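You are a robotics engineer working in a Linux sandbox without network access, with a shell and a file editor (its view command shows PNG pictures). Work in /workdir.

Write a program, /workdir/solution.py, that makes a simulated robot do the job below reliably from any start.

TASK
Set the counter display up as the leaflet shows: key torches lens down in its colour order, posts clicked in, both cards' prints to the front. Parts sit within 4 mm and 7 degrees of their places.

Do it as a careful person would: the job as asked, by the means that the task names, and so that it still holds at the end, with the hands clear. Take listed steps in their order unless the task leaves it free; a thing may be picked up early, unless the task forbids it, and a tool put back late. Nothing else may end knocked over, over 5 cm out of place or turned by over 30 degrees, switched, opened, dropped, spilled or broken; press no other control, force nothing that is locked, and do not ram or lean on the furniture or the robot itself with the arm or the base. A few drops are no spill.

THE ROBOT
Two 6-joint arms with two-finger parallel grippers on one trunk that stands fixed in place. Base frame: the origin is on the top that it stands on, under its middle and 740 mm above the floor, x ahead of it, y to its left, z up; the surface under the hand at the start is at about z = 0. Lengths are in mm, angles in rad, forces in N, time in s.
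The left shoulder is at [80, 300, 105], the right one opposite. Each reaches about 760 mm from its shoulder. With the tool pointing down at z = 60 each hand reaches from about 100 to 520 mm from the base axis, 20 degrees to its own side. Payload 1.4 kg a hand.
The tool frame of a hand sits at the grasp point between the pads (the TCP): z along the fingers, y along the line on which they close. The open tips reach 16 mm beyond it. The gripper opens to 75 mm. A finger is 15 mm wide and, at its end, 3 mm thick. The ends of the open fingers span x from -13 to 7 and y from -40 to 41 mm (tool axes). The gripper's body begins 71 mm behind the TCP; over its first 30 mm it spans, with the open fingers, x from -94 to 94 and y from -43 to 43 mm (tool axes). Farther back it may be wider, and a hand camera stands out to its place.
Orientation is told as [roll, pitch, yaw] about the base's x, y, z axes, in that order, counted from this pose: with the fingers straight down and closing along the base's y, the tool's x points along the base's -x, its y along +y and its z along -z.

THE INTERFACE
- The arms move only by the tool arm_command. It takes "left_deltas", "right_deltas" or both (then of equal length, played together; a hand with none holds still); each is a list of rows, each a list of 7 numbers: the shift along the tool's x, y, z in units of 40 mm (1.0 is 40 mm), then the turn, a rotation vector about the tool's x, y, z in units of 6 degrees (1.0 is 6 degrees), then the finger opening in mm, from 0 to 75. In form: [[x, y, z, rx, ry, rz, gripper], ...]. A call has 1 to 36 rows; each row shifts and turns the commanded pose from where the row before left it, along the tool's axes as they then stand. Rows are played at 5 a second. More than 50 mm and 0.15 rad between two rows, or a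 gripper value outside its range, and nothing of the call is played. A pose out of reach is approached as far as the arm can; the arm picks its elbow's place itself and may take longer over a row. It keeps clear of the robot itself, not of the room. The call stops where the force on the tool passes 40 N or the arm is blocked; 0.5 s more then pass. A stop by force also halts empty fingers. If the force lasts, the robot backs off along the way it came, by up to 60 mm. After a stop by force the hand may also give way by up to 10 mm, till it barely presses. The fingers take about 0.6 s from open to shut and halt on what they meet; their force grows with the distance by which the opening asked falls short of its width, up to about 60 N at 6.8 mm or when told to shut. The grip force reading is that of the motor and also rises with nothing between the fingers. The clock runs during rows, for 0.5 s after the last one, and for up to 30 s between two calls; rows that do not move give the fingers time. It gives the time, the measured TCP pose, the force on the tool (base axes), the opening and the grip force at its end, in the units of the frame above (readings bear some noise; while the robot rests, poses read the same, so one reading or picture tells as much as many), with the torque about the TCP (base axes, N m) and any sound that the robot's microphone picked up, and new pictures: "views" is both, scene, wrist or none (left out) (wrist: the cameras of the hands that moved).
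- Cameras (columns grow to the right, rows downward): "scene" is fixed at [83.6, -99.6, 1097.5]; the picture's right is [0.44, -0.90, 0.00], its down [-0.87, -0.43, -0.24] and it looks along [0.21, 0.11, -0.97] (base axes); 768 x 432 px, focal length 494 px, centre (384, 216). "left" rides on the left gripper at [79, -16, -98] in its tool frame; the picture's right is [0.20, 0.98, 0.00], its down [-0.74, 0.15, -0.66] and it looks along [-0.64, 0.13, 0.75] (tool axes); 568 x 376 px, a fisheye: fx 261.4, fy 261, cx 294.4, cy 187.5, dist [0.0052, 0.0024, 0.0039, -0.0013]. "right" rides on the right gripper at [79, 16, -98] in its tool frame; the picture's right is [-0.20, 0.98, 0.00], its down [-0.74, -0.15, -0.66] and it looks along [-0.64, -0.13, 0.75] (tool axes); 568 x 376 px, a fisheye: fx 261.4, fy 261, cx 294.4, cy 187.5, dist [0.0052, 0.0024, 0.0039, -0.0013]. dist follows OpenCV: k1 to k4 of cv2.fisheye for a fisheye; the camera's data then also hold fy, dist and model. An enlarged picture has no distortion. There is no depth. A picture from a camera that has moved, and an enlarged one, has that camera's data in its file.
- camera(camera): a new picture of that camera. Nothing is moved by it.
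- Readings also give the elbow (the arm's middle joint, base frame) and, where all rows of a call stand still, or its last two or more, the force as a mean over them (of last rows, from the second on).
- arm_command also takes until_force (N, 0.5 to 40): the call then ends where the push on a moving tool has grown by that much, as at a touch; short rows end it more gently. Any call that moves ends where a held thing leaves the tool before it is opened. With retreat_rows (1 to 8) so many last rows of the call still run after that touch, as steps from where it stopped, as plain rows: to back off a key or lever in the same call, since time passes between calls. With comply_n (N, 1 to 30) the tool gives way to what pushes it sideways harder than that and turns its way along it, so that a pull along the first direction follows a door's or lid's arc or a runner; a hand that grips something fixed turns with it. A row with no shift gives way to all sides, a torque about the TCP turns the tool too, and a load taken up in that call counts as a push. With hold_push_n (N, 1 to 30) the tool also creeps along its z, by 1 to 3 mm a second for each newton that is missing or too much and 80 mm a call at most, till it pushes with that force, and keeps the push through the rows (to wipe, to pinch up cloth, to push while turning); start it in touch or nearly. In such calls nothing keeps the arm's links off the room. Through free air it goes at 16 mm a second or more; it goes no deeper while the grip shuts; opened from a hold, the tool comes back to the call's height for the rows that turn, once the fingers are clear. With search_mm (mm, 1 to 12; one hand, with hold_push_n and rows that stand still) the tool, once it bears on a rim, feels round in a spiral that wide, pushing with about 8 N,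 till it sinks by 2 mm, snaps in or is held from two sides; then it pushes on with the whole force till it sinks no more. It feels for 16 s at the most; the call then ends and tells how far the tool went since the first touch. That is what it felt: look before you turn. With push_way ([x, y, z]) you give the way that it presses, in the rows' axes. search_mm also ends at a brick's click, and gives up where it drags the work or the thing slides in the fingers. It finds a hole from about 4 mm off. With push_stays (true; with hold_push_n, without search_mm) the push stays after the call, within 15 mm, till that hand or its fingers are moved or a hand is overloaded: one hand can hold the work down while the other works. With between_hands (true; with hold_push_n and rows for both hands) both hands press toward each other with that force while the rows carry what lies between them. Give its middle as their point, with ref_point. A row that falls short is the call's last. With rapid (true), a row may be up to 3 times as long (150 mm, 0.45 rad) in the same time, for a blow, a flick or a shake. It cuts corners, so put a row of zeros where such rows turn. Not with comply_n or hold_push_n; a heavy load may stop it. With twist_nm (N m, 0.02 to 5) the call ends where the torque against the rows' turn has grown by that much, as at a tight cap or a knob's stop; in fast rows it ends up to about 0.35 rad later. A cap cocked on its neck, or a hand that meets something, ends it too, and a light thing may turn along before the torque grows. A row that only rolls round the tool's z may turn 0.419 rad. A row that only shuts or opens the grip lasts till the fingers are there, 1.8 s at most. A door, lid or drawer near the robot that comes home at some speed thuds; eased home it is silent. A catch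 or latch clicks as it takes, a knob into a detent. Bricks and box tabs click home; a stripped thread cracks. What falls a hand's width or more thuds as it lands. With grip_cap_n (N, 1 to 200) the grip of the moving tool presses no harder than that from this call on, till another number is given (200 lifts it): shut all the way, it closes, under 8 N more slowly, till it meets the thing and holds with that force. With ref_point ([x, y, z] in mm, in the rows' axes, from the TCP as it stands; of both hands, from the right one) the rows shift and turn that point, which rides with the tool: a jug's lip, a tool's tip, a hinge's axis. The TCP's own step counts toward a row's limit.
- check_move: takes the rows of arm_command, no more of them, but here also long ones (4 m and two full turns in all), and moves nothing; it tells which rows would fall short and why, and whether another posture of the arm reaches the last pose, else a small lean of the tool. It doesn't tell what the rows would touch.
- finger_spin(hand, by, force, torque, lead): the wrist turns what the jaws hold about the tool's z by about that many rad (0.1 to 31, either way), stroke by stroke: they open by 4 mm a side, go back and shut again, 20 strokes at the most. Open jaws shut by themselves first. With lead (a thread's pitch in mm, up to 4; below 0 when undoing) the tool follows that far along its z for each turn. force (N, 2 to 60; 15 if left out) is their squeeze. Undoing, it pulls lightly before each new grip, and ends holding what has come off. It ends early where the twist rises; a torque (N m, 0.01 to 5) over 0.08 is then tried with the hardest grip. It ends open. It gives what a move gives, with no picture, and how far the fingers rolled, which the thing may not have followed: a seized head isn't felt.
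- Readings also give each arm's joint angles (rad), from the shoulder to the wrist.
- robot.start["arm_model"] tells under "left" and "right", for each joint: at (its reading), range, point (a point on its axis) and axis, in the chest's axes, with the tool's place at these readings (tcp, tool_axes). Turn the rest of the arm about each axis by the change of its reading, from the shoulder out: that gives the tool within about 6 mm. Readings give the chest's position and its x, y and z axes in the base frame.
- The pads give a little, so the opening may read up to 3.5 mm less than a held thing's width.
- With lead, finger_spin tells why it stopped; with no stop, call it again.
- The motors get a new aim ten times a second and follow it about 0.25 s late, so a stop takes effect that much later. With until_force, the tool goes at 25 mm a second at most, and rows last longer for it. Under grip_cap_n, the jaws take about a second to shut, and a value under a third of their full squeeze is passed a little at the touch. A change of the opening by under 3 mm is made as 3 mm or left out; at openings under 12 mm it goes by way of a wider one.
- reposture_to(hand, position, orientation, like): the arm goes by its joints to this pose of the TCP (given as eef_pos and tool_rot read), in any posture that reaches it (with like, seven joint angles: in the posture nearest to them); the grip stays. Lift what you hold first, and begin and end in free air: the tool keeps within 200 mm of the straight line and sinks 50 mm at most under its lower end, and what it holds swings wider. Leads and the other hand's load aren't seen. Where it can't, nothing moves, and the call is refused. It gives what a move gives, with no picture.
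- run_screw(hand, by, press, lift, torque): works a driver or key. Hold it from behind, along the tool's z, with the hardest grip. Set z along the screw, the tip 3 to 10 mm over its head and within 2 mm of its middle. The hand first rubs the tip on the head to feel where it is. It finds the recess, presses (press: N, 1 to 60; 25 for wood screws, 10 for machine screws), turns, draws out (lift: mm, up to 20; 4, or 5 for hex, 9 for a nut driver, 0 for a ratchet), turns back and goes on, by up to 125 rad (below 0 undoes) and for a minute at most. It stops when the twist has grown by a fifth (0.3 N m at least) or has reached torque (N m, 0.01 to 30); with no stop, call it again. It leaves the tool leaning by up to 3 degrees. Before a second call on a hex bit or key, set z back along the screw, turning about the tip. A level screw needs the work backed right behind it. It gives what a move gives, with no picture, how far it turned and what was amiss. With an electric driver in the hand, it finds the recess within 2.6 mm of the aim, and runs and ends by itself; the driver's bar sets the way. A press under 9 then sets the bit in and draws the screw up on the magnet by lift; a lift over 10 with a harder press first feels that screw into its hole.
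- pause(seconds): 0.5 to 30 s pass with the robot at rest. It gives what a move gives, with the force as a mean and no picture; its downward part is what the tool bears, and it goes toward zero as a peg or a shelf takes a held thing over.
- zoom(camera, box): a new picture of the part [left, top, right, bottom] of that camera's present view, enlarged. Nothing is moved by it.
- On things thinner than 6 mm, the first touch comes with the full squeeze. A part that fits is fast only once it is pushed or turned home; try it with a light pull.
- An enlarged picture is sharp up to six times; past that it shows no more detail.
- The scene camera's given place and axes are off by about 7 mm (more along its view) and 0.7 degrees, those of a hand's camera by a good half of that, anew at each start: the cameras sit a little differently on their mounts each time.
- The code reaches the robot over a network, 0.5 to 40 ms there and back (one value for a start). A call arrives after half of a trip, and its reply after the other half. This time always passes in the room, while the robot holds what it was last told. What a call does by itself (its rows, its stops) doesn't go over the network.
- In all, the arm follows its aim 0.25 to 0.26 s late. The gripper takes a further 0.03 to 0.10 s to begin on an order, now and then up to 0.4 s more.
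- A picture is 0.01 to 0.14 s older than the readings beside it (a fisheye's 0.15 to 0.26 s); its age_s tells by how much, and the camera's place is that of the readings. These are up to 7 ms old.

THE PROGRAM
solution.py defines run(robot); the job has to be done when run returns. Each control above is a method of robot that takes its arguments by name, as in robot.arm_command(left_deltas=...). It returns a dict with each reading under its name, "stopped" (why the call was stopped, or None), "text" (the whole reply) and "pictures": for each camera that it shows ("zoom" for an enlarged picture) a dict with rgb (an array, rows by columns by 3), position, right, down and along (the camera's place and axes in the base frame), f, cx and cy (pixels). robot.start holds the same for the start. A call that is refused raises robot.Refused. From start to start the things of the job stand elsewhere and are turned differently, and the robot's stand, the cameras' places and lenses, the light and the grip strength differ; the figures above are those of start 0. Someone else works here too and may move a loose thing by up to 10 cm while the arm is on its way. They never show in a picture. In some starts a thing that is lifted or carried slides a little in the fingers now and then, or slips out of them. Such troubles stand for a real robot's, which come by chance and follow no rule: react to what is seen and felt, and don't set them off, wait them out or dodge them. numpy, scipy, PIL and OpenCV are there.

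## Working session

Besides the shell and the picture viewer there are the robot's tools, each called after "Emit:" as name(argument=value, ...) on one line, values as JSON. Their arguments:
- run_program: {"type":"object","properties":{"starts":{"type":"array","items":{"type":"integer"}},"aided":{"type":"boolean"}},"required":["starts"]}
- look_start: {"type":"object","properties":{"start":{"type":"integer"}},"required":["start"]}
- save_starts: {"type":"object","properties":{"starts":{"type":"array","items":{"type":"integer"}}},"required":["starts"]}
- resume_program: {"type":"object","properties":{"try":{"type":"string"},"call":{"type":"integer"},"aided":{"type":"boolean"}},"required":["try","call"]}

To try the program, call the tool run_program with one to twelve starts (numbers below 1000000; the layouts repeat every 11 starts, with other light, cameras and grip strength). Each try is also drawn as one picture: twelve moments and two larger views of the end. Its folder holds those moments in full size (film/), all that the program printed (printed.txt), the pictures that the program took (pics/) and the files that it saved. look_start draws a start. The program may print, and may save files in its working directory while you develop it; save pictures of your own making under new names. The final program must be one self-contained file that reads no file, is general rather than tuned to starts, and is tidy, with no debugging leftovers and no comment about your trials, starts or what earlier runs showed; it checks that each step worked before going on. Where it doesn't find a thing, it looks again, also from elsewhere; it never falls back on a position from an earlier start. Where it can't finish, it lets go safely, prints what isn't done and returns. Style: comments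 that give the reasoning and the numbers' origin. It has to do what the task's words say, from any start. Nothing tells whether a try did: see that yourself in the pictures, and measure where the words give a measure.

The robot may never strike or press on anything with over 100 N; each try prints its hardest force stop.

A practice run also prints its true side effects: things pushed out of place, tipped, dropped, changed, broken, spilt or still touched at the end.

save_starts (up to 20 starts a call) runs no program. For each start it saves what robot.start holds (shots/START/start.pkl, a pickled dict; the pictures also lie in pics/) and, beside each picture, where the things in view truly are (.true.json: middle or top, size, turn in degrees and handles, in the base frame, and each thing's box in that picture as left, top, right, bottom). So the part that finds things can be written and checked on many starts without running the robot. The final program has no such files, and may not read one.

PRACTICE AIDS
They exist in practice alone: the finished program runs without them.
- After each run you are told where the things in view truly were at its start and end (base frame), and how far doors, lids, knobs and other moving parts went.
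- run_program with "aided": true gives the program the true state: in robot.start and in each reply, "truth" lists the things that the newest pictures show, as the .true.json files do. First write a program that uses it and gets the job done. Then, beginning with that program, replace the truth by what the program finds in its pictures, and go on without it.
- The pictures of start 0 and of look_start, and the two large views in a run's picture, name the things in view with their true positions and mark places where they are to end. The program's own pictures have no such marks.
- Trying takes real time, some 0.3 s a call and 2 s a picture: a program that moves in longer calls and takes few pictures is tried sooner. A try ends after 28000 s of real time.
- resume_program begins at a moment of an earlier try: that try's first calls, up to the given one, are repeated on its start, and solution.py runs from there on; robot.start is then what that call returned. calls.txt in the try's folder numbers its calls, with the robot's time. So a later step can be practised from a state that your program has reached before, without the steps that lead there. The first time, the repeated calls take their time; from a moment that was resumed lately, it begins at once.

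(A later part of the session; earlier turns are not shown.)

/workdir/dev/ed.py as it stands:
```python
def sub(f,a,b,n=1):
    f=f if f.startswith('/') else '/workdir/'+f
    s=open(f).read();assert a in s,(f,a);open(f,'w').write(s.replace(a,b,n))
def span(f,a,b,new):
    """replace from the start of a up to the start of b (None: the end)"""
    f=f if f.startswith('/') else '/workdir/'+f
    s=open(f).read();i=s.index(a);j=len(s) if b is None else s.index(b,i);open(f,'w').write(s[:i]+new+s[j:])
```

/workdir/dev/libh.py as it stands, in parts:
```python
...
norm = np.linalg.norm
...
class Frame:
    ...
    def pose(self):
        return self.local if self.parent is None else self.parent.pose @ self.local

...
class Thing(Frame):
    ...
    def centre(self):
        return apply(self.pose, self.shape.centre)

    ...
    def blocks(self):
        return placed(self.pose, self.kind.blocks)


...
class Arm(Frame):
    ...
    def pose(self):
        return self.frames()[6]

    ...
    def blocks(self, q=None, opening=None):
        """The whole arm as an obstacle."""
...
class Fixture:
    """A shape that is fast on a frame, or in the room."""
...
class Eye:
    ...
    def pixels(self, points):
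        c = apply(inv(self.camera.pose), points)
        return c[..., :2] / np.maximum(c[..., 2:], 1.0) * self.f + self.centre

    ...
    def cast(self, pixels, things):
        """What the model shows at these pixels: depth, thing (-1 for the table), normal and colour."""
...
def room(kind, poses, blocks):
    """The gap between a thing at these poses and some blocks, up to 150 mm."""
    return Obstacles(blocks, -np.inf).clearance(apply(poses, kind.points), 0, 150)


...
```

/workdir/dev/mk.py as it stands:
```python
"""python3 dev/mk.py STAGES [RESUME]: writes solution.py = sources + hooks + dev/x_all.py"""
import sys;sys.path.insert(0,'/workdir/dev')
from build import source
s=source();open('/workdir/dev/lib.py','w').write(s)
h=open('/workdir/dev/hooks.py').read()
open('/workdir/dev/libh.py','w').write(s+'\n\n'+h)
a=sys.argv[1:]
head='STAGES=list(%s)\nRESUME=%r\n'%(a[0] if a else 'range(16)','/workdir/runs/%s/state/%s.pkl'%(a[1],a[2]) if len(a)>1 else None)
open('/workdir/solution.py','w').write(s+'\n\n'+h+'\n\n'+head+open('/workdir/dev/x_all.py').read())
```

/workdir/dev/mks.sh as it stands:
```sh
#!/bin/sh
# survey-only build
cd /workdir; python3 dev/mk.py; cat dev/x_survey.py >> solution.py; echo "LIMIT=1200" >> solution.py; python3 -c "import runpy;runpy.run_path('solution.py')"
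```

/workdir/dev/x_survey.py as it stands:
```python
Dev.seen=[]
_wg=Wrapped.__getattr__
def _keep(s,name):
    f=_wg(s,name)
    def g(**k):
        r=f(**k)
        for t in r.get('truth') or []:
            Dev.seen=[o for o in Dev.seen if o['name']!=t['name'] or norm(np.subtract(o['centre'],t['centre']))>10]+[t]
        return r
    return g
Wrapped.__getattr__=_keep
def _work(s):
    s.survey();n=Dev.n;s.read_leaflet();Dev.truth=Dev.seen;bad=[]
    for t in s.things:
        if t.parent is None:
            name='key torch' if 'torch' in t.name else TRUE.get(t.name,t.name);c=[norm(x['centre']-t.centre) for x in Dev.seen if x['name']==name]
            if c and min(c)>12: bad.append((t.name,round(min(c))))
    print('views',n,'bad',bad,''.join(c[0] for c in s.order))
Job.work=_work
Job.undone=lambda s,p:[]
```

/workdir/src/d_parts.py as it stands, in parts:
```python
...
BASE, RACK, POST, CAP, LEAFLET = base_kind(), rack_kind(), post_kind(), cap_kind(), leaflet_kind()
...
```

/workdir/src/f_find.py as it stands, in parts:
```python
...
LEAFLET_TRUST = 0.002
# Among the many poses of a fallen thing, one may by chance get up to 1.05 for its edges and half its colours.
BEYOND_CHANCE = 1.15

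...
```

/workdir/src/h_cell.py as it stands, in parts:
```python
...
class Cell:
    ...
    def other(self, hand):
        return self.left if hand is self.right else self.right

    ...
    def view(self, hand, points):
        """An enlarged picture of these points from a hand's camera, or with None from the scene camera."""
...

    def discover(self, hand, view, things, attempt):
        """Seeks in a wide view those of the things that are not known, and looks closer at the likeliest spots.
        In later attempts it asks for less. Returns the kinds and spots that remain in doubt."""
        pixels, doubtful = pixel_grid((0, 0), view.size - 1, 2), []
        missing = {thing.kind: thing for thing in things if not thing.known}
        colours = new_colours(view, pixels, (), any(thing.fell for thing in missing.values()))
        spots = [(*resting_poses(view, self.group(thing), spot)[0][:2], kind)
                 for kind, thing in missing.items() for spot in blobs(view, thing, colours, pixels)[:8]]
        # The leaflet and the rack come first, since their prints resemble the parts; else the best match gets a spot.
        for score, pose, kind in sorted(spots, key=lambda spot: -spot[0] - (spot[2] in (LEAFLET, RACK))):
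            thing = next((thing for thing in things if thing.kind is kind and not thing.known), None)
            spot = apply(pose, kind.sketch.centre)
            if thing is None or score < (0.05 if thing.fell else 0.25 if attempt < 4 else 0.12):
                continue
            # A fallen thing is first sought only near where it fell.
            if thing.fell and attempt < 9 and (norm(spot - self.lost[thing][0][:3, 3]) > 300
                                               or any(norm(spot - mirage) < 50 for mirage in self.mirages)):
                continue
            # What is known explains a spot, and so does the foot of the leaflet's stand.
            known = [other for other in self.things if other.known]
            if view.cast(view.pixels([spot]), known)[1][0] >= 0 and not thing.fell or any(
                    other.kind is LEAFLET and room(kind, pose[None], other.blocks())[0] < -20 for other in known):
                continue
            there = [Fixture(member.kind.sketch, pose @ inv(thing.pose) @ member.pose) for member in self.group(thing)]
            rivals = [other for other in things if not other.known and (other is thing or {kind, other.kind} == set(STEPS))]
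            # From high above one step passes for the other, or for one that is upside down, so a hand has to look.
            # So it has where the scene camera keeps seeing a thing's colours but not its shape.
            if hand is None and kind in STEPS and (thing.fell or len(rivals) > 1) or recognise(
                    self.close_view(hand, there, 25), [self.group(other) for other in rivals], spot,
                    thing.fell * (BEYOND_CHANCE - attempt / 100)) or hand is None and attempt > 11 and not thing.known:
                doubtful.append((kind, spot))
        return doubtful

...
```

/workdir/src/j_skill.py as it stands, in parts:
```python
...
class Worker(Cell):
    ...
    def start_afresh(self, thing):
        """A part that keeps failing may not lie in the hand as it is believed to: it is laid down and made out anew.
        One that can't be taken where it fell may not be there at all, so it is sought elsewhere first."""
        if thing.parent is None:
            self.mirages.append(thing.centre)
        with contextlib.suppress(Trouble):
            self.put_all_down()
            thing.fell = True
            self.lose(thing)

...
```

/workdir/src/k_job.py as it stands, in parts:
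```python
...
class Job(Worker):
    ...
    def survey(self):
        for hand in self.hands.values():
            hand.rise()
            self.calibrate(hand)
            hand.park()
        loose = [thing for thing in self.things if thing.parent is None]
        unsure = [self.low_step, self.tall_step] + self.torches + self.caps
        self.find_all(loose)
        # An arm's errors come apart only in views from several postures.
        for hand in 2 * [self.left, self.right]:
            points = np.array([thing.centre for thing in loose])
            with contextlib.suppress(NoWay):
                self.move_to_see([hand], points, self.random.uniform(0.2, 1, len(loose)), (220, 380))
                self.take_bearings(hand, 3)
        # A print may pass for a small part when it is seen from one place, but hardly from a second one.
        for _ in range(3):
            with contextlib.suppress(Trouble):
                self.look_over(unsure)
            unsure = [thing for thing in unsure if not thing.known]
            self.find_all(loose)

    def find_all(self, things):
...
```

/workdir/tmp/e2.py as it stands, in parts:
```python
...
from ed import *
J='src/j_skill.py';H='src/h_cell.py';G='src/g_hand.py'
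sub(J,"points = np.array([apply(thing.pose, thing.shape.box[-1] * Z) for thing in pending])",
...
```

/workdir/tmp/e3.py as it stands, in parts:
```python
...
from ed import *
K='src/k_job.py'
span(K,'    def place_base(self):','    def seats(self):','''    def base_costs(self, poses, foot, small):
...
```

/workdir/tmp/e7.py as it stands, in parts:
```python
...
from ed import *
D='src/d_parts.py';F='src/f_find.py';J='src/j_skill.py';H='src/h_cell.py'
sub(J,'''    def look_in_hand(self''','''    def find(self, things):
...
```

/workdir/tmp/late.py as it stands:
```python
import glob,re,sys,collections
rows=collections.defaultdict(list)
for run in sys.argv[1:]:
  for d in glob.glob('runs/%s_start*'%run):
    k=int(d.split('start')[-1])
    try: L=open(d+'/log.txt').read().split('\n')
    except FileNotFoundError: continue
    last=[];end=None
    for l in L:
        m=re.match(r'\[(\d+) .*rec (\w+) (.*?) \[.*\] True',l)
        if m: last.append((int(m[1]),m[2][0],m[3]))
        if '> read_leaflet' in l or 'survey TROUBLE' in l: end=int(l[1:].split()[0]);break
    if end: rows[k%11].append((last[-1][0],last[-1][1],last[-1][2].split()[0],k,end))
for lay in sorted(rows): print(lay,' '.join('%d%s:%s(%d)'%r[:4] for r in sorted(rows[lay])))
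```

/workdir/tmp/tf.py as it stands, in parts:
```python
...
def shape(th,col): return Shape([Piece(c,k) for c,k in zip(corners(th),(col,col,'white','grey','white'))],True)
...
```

```bash
cd /workdir && cat dev/hooks.py | head -120; sed -n 8,45p runs/044_start32/log.txt | cut -c1-160
```

```text
"""dev-only instrumentation, appended to the sources in practice runs"""
import builtins,pickle,time,sys,os,traceback
import warnings;warnings.filterwarnings('ignore',message='Gimbal')
np.set_printoptions(precision=2,suppress=True,linewidth=220)
LIMIT=3000
class Dev:
    n=0;calls=0;t=0;log=None;t0=time.time();truth=None;view=None;cell=None
def note(*a):
    if Dev.log is None: Dev.log=open('log.txt','w')
    Dev.log.write('[%d c%d %.0fs] '%(Dev.n,Dev.calls,time.time()-Dev.t0)+' '.join(str(v) for v in a)+'\n');Dev.log.flush()
def brief(T): return '(%.0f %.0f %.0f | %s)'%(*T[:3,3],' '.join('%.0f'%v for v in Rotation.from_matrix(T[:3,:3]).as_euler('xyz',degrees=True)))
class Wrapped:
    def __init__(s,robot): s.r=robot;s.start=robot.start;s.Refused=robot.Refused;Dev.truth=robot.start.get('truth');RESUME or pickle.dump(robot.start,open('start.pkl','wb'))
    def __getattr__(s,name):
        def f(**k):
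            if time.time()-Dev.t0>LIMIT: raise SystemError('too long')
            Dev.calls+=1;r=getattr(s.r,name)(**k);Dev.truth=r.get('truth') or Dev.truth
            if name=='zoom': Dev.picture=r['pictures']['zoom'];Dev.cam=k['camera']
            else:
                Dev.reply={a:b for a,b in r.items() if a not in('pictures','truth')}
                extra=[l for l in r['text'].split('\n') if not l.startswith(('time','left_','right_','chest','left joints','right joints')) and 'stops so far' not in l]
                if extra or r['stopped']: note('  >>',name,r['stopped'],extra)
            return r
        return f
def overlay(view,marks,x=None):
    b=view.camera.belief;x0=b.x
    if x is not None: b.x=x
    im=getattr(view,'im',None)
    if im is None: im=np.clip(view.rgb[:,:,::-1]*1.15,0,255).astype(np.uint8)
    for m in marks:
        for p,o in zip(m.projection()[0],m.agreement()): cv2.circle(im,tuple(np.round(p*16).astype(int).clip(-99999,99999)),14,(0,255,0) if o else (0,0,255),-1,cv2.LINE_AA,4)
    b.x=x0;view.im=im;return im
_vi=View.__init__
def _view_init(s,*a):
    _vi(s,*a);Dev.n+=1;s.n=Dev.n;Dev.view=s
View.__init__=_view_init
def snapshot(name=None):
    c=Dev.cell;os.makedirs('snap',exist_ok=True)
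    d=dict(x=c.belief.x,P=c.belief.P.astype(np.float64),picture={k:v for k,v in Dev.picture.items() if k!='rgb'},png=cv2.imencode('.png',Dev.picture['rgb'])[1],cam=Dev.cam,truth=Dev.truth,
      things=[(t.name,t.found,t.home,t.slack,None if t.parent is None else (t.parent.side if isinstance(t.parent,Arm) else c.things.index(t.parent))) for t in c.things],
      hands={k:(h.q,h.levers,h.opening,h.camera.home,h.aim,None if h.held is None else c.things.index(h.held)) for k,h in c.hands.items()},scene=c.scene_camera.home,wall=c.side_wall,far_left=c.far_left,tints=c.tints)
    pickle.dump(d,open('snap/%s.pkl'%(name or '%03d'%Dev.n),'wb'))
_cv=Cell.view
def _cell_view(s,*a,**k):
    v=_cv(s,*a,**k);Dev.cell=s;snapshot();return v
Cell.view=_cell_view
_seek=Fit.seek
def _fit_seek(s,*a,**k):
    r=_seek(s,*a,**k)
    if not getattr(Dev,'quiet',False):
        os.makedirs('look',exist_ok=True);im=overlay(s.view,s.marks,s.x);cv2.imwrite('look/%03d.jpg'%s.view.n,im)
        b=s.belief;before=[inv(s.view.camera.pose)@t.pose for t in s.things];x0=b.x;b.x=s.x;after=[inv(s.view.camera.pose)@t.pose for t in s.things];b.x=x0
        note('  fit',Dev.cam,getattr(s.things[0],'name','finger')+'+'*(len(s.things)-1),'match %.2f surprise %.0f n %d'%(s.match,s.surprise,sum(map(len,s.marks))),'moved',' '.join('%.1f/%.1f'%(apart(p,q)[0],apart(p,q)[1]/DEG) for p,q in zip(before[:1],after)))
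    return r
Fit.seek=_fit_seek
_rec=recognise
def recognise(view,groups,spot,wary):
    Dev.quiet=True
    try: doubt=_rec(view,groups,spot,wary)
    finally: Dev.quiet=False
    group=([g for g in groups if g[0].found]+groups)[0];r=group[0].found
    f=Fit(view,group,view.camera.belief.P);f.refine(f.start,(.8,));os.makedirs('look',exist_ok=True);cv2.imwrite('look/%03d.jpg'%view.n,overlay(view,f.marks,f.x))
    note('  rec',Dev.cam,group[0].name,spot.round(),r,'match %.2f colour %.2f'%(f.match,colour_match(f)) if r else '',brief(group[0].pose) if r else 'doubt' if doubt else '');return doubt
TRUE={'base':'display base','post':'display post','cap':'post cap'}
def versus(t):
    n='key torch' if 'torch' in t.name else TRUE.get(t.name,t.name);c=[x for x in Dev.truth or [] if x['name']==n]
    if not c: return ''
    x=min(c,key=lambda x:norm(x['centre']-t.centre));y=np.arctan2(t.pose[1,0],t.pose[0,0])/DEG
    return 'vs truth %s'%(t.centre-x['centre']).round(1)+('' if 'torch' in n else ' yaw %.1f tilt %s'%((y-x['yaw']+180)%360-180,x['tilt']))

def _named():
    G=globals();N={}
    for k,v in G.items():
        if isinstance(v,type) and v.__module__==Belief.__module__: N['class',k]=v
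    for v in list(G.values())+list(TORCHES.values()):
        if isinstance(v,Kind): N['kind',v.name]=v;N['shape',v.name]=v.shape
    return N
def save(name=None):
    c=Dev.cell;os.makedirs('state',exist_ok=True);ids={id(v):k for k,v in _named().items()};ids[id(c.robot)]=('robot',)
    class P(pickle.Pickler):
        def persistent_id(s,o): return ids.get(id(o))
    with open('state/%s.pkl'%(name or Dev.calls),'wb') as f: P(f).dump((c,Dev.n,Dev.calls,Dev.truth))
def restore(robot,path):
    N=_named();N['robot',]=robot
    class U(pickle.Unpickler):
        def persistent_load(s,k): return N[tuple(k)]
    c,Dev.n,Dev.calls,Dev.truth=U(open(path,'rb')).load();Dev.cell=c;return c

_pr=Hand.press
def _press(s,posture,point,force):
    r=_pr(s,posture,point,force);note('    press',force,'F',Dev.reply[s.side+'_contact_force'],'moved',(s.pose[:3,3]-s.frames_at(posture)[6][:3,3]).round(1),'open',s.opening);return r
Hand.press=_press

def traced(cls,names):
    for name in names:
        def wrap(f,name=name):
            def g(s,*a,**k):
                def show(v): return v.side if isinstance(v,Arm) else v.name if isinstance(v,Thing) else ''
                note('>',name,*filter(None,map(show,(s,)+a)))
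                try: r=f(s,*a,**k)
                except Trouble as e: note('<',name,'TROUBLE',e);raise
                if name in('lower',): note('<',name,r)
                return r
            return g
        setattr(cls,name,wrap(getattr(cls,name)))
traced(Worker,['take','grip','set_in','hand_over','lay_down','move','clear_away','lower','let_go','second_eye','press_home','press_anew']);traced(Hand,['park'])
_ns=Plan.next_step
def _next(s,seat,*a,**k):
    r=_ns(s,seat,*a,**k);note('PLAN',s.thing.name,r[0].side,r[1],'cost %.1f'%s.cost,'at',brief(s.thing.pose),brief(r[2][0]) if r[1]=='take' else '');return r
Plan.next_step=_next
_gl=Hand.glide
def _glide(s,pose,*a,**k):
    r=_gl(s,pose,*a,**k);d=to_vector(inv(pose)@s.pose);note('    glide',s.side,brief(pose),'miss',(s.pose[:3,3]-pose[:3,3]).round(1),'%.1f'%(norm(d[3:])/DEG),'F',r[s.side+'_contact_force'],'open',s.opening);return r
Hand.glide=_glide
_br=Worker.bring
def _bring(s,thing,seat):
    _br(s,thing,seat);d,a=seat.miss(thing);note('DONE',thing.name,'miss %.1f %.1f'%(d,a/DEG),versus(thing))
Worker.bring=_bring
for _n in('take','set_in','hand_over','lay_down'):
    def _w(f):
[4 c11 40s]   rec scene rack [ 600. -523.   13.] True match 0.77 colour 0.79 (561 -502 0 | -0 0 -109)
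[5 c12 43s]   rec scene leaflet [ 556. -108.   37.] True match 0.84 colour 0.56 (527 4 0 | -0 0 -94)
[6 c13 46s]   rec scene green torch [421. 156.  11.] True match 0.95 colour 0.91 (383 150 13 | 101 -75 100)
[7 c14 51s]   rec scene cap [ 469. -279.    8.] False  
[8 c15 55s]   rec scene purple torch [456.  62.  11.] True match 0.97 colour 0.90 (415 70 13 | 101 -75 77)
[9 c16 58s]   rec scene red torch [399. -12.  11.] True match 0.94 colour 0.89 (357 -8 13 | 101 -75 79)
[10 c17 63s]   rec scene cap [  97. -314.    8.] False  
[11 c18 69s]   rec scene cap [158. -77.   8.] True match 0.92 colour 0.64 (152 -71 -0 | 0 0 133)
[12 c19 75s]   rec scene yellow torch [ 412. -108.   11.] True match 0.05 colour 0.34 (370 -107 13 | 101 -75 90)
[14 c21 91s]   rec scene cap [462. 558.   8.] False  
[15 c22 96s]   rec scene cap [  93. -298.    8.] False  
[16 c23 101s]   rec scene cap [ 458. -268.    8.] False  
[18 c25 113s]   rec scene cap [ 273. -269.    8.] False  
[19 c26 119s]   rec scene cap [463. 558.   8.] False  
[21 c30 140s]   rec scene base [ 338. -266.   15.] True match 0.90 colour 0.94 (340 -268 -0 | 0 0 27)
[22 c31 144s]   rec scene yellow torch [266. -98.  11.] True match 0.98 colour 0.88 (234 -91 13 | 101 -75 69)
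[24 c33 159s]   rec scene cap [473. 567.   8.] False  
[26 c35 173s]   rec scene cap [473. 566.   8.] False  
[27 c37 180s]   fit right rack++++ match 0.82 surprise 1 n 1284 moved 20.1/2.3
[27 c37 189s]   fit right rack++++ match 0.82 surprise 2 n 1290 moved 20.3/2.3
[29 c39 207s]   rec right tall step [ 350. -535.   23.] True match 0.94 colour 0.91 (350 -537 -0 | 0 -0 65)
[32 c43 228s]   rec scene cap [462. 554.   8.] False  
[33 c44 232s]   rec scene cap [ 291. -580.    8.] False  
[34 c45 235s]   rec scene cap [  90. -312.    8.] False  
[36 c47 244s]   rec scene cap [463. 554.   8.] False  
[37 c48 249s]   rec scene low step [670. 650.  12.] False  
[39 c51 260s]   rec left low step [662. 765.  12.] False  
[40 c52 262s]   rec left cap [453. 486.   8.] False  
[42 c55 270s]   rec left low step [539. 731.  12.] False  
[43 c56 272s]   rec left cap [418. 614.   8.] False  
[45 c58 278s]   rec scene purple torch [285.  40.  11.] True match 0.96 colour 0.91 (253 41 13 | 101 -75 77)
[46 c59 279s]   rec scene green torch [266. -24.  11.] True match 0.97 colour 0.92 (235 -21 13 | 101 -75 73)
[47 c60 282s]   rec scene red torch [264. 108.  11.] True match 0.98 colour 0.59 (246 108 13 | 101 -75 77)
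[49 c62 284s]   rec scene cap [148.  86.   8.] True match 0.95 colour 0.65 (148 86 -0 | -0 0 50)
[51 c64 287s]   rec scene low step [670. 649.  12.] False  
[52 c66 292s]   fit right purple torch match 0.97 surprise 1 n 240 moved 8.2/0.9
[53 c67 293s]   fit right red torch match 0.97 surprise 0 n 238 moved 0.3/0.2
[55 c69 297s]   rec right low step [601. 772.  12.] False  
```

```bash
cd /workdir && python3 - <<'E'
import sys;sys.path.insert(0,'dev')
from ed import *
span('src/h_cell.py','''            # A fallen thing is first sought only near where it fell.''','''            there = [Fixture(member''','''            known = [other for other in self.things if other.known]
            if attempt < 9 and self.unlikely(thing, spot):
                continue
            # What is known explains a spot, and so does the foot of the leaflet's stand.
            if view.cast(view.pixels([spot]), known)[1][0] >= 0 and not thing.fell or any(
                    other.kind is LEAFLET and room(kind, pose[None], other.blocks())[0] < -20 for other in known):
                continue
''')
sub('src/h_cell.py','''            known = [other for other in self.things if other.known]
            if attempt < 9 and self.unlikely(thing, spot):
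                continue
            # What is known explains a spot, and so does the foot of the leaflet's stand.
''','''            if attempt < 9 and self.unlikely(thing, spot):
                continue
            # What is known explains a spot, and so does the foot of the leaflet's stand.
            known = [other for other in self.things if other.known]
''')
sub('src/h_cell.py','''    def discover(self, hand, view, things, attempt):''','''    def unlikely(self, thing, spot):
        """Whether a spot is far from where the thing fell, among the other work, or where it has proved not to be."""
        if thing.fell and norm(spot - self.lost[thing][0][:3, 3]) > 300:
            return True
        # The job's parts lie up to 360 mm to the left of their leaflet, and may be moved by 100 mm.
        if any(other.kind is LEAFLET and other.known and spot[1] > other.centre[1] + 500 for other in self.things):
            return True
        return any(kind is thing.kind and norm(spot - mirage) < 50 for kind, mirage in self.mirages)

    def discover(self, hand, view, things, attempt):''')
sub('src/h_cell.py','''                    thing.fell * (BEYOND_CHANCE - attempt / 100)) or''','''                    (thing.fell or kind.shape.smooth) * (BEYOND_CHANCE - attempt / 100)) or''')
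sub('src/f_find.py','''# Among the many poses of a fallen thing, one may by chance get up to 1.05 for its edges and half its colours.''',
'''# Among the many poses of a fallen thing, one may by chance get up to 1.05 for its edges and half its colours.
# So may a torch, which has only its outline, on some other thing of its colour.''')
sub('src/j_skill.py','self.mirages.append(thing.centre)','self.mirages.append((thing.kind, thing.centre))')
sub('src/k_job.py','''            unsure = [thing for thing in unsure if not thing.known]
''','''            unsure = [thing for thing in unsure if not thing.known]
            self.mirages += [(thing.kind, thing.centre) for thing in unsure]
''')
sub('src/k_job.py','''            self.find_all(loose)

    def find_all''','''            self.find_all(loose)
        self.mirages.clear()

    def find_all''')
E
grep -n "LEAFLET = " -B12 -A6 src/d_parts.py; grep -n "def centre" -A4 src/*.py
```

```text
249-    """A leaning board. Its panel "FROM ABOVE" is a dark frame round two pale strips, with a disc for each torch."""
250-    def sheet(xs, zs, layer, colour):
251-        return Piece(apply(LEAFLET_LEAN, box(xs, (-0.05 * layer, 1), zs)), colour)
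252-
253-    panel = [sheet((45.4, 155.7), (10.3, 78.8), 1, "navy")] + [sheet((55, 146), zs, 2, "print") for zs in ((22.5, 40), (46.5, 64))]
254-    kind = Kind("leaflet", Shape([sheet((-211.5, 211.5), (0, 300), 0, "white")] + panel),
255-                placed(LEAFLET_LEAN, [block((-214, 214), (-2, 150), (0, 303))]), signs=("navy", "black") + TORCH_COLOURS)
256-    kind.sketch = Shape([sheet((33, 168), (2, 86), 0, "white")] + panel)
257-    kind.yaws = (-130, -49)  # it faces the robot
258-    return kind
259-
260-
261:BASE, RACK, POST, CAP, LEAFLET = base_kind(), rack_kind(), post_kind(), cap_kind(), leaflet_kind()
262-LOW_STEP, TALL_STEP = step_kind("low step", 23), step_kind("tall step", 47)
263-TORCHES = {colour: torch_kind(colour) for colour in TORCH_COLOURS}
264-HEADER = card_kind("header card", 96.5, 60, [("blue", patch((-96, 96), (4.5, 59.5))), ("white", oval(13.6, 16.4, 43.6, 0)[:, :2] - (76.9, 0)),
265-                                             ("white", patch((-70, -57), (21.5, 38.5))),
266-                                             ("yellow", patch([-57], (23.2, 36.8)) + patch([96], (4.5, 59.5)))])
267-PRICE = card_kind("price card", 40, 34, [("red", patch((-39.4, 39.4), (4.5, 33.3))), ("white", np.array(plate(23.9, 9.5, 6.5, 0, 21.8))[:, :2])])
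src/b_belief.py:80:    def centre(self):
src/b_belief.py-81-        return apply(self.pose, self.shape.centre)
src/b_belief.py-82-
src/b_belief.py-83-    def covariance(self, sigma, about=None):
src/b_belief.py-84-        """Deviations along and about a frame (else the room's axes at the thing's middle), as a covariance."""
```

```bash
cd /workdir && dev/mks.sh && python3 tmp/late.py 044
```

```text
0 38s:tall(1001)
1 26l:low(1002)
2 26s:tall(1003) 60s:tall(145)
3 27s:tall(1004) 32l:tall(14)
4 44s:low(1005)
5 25r:low(1006)
10 32r:yellow(164) 36r:red(1000) 74s:tall(32) 81s:yellow(153)
```

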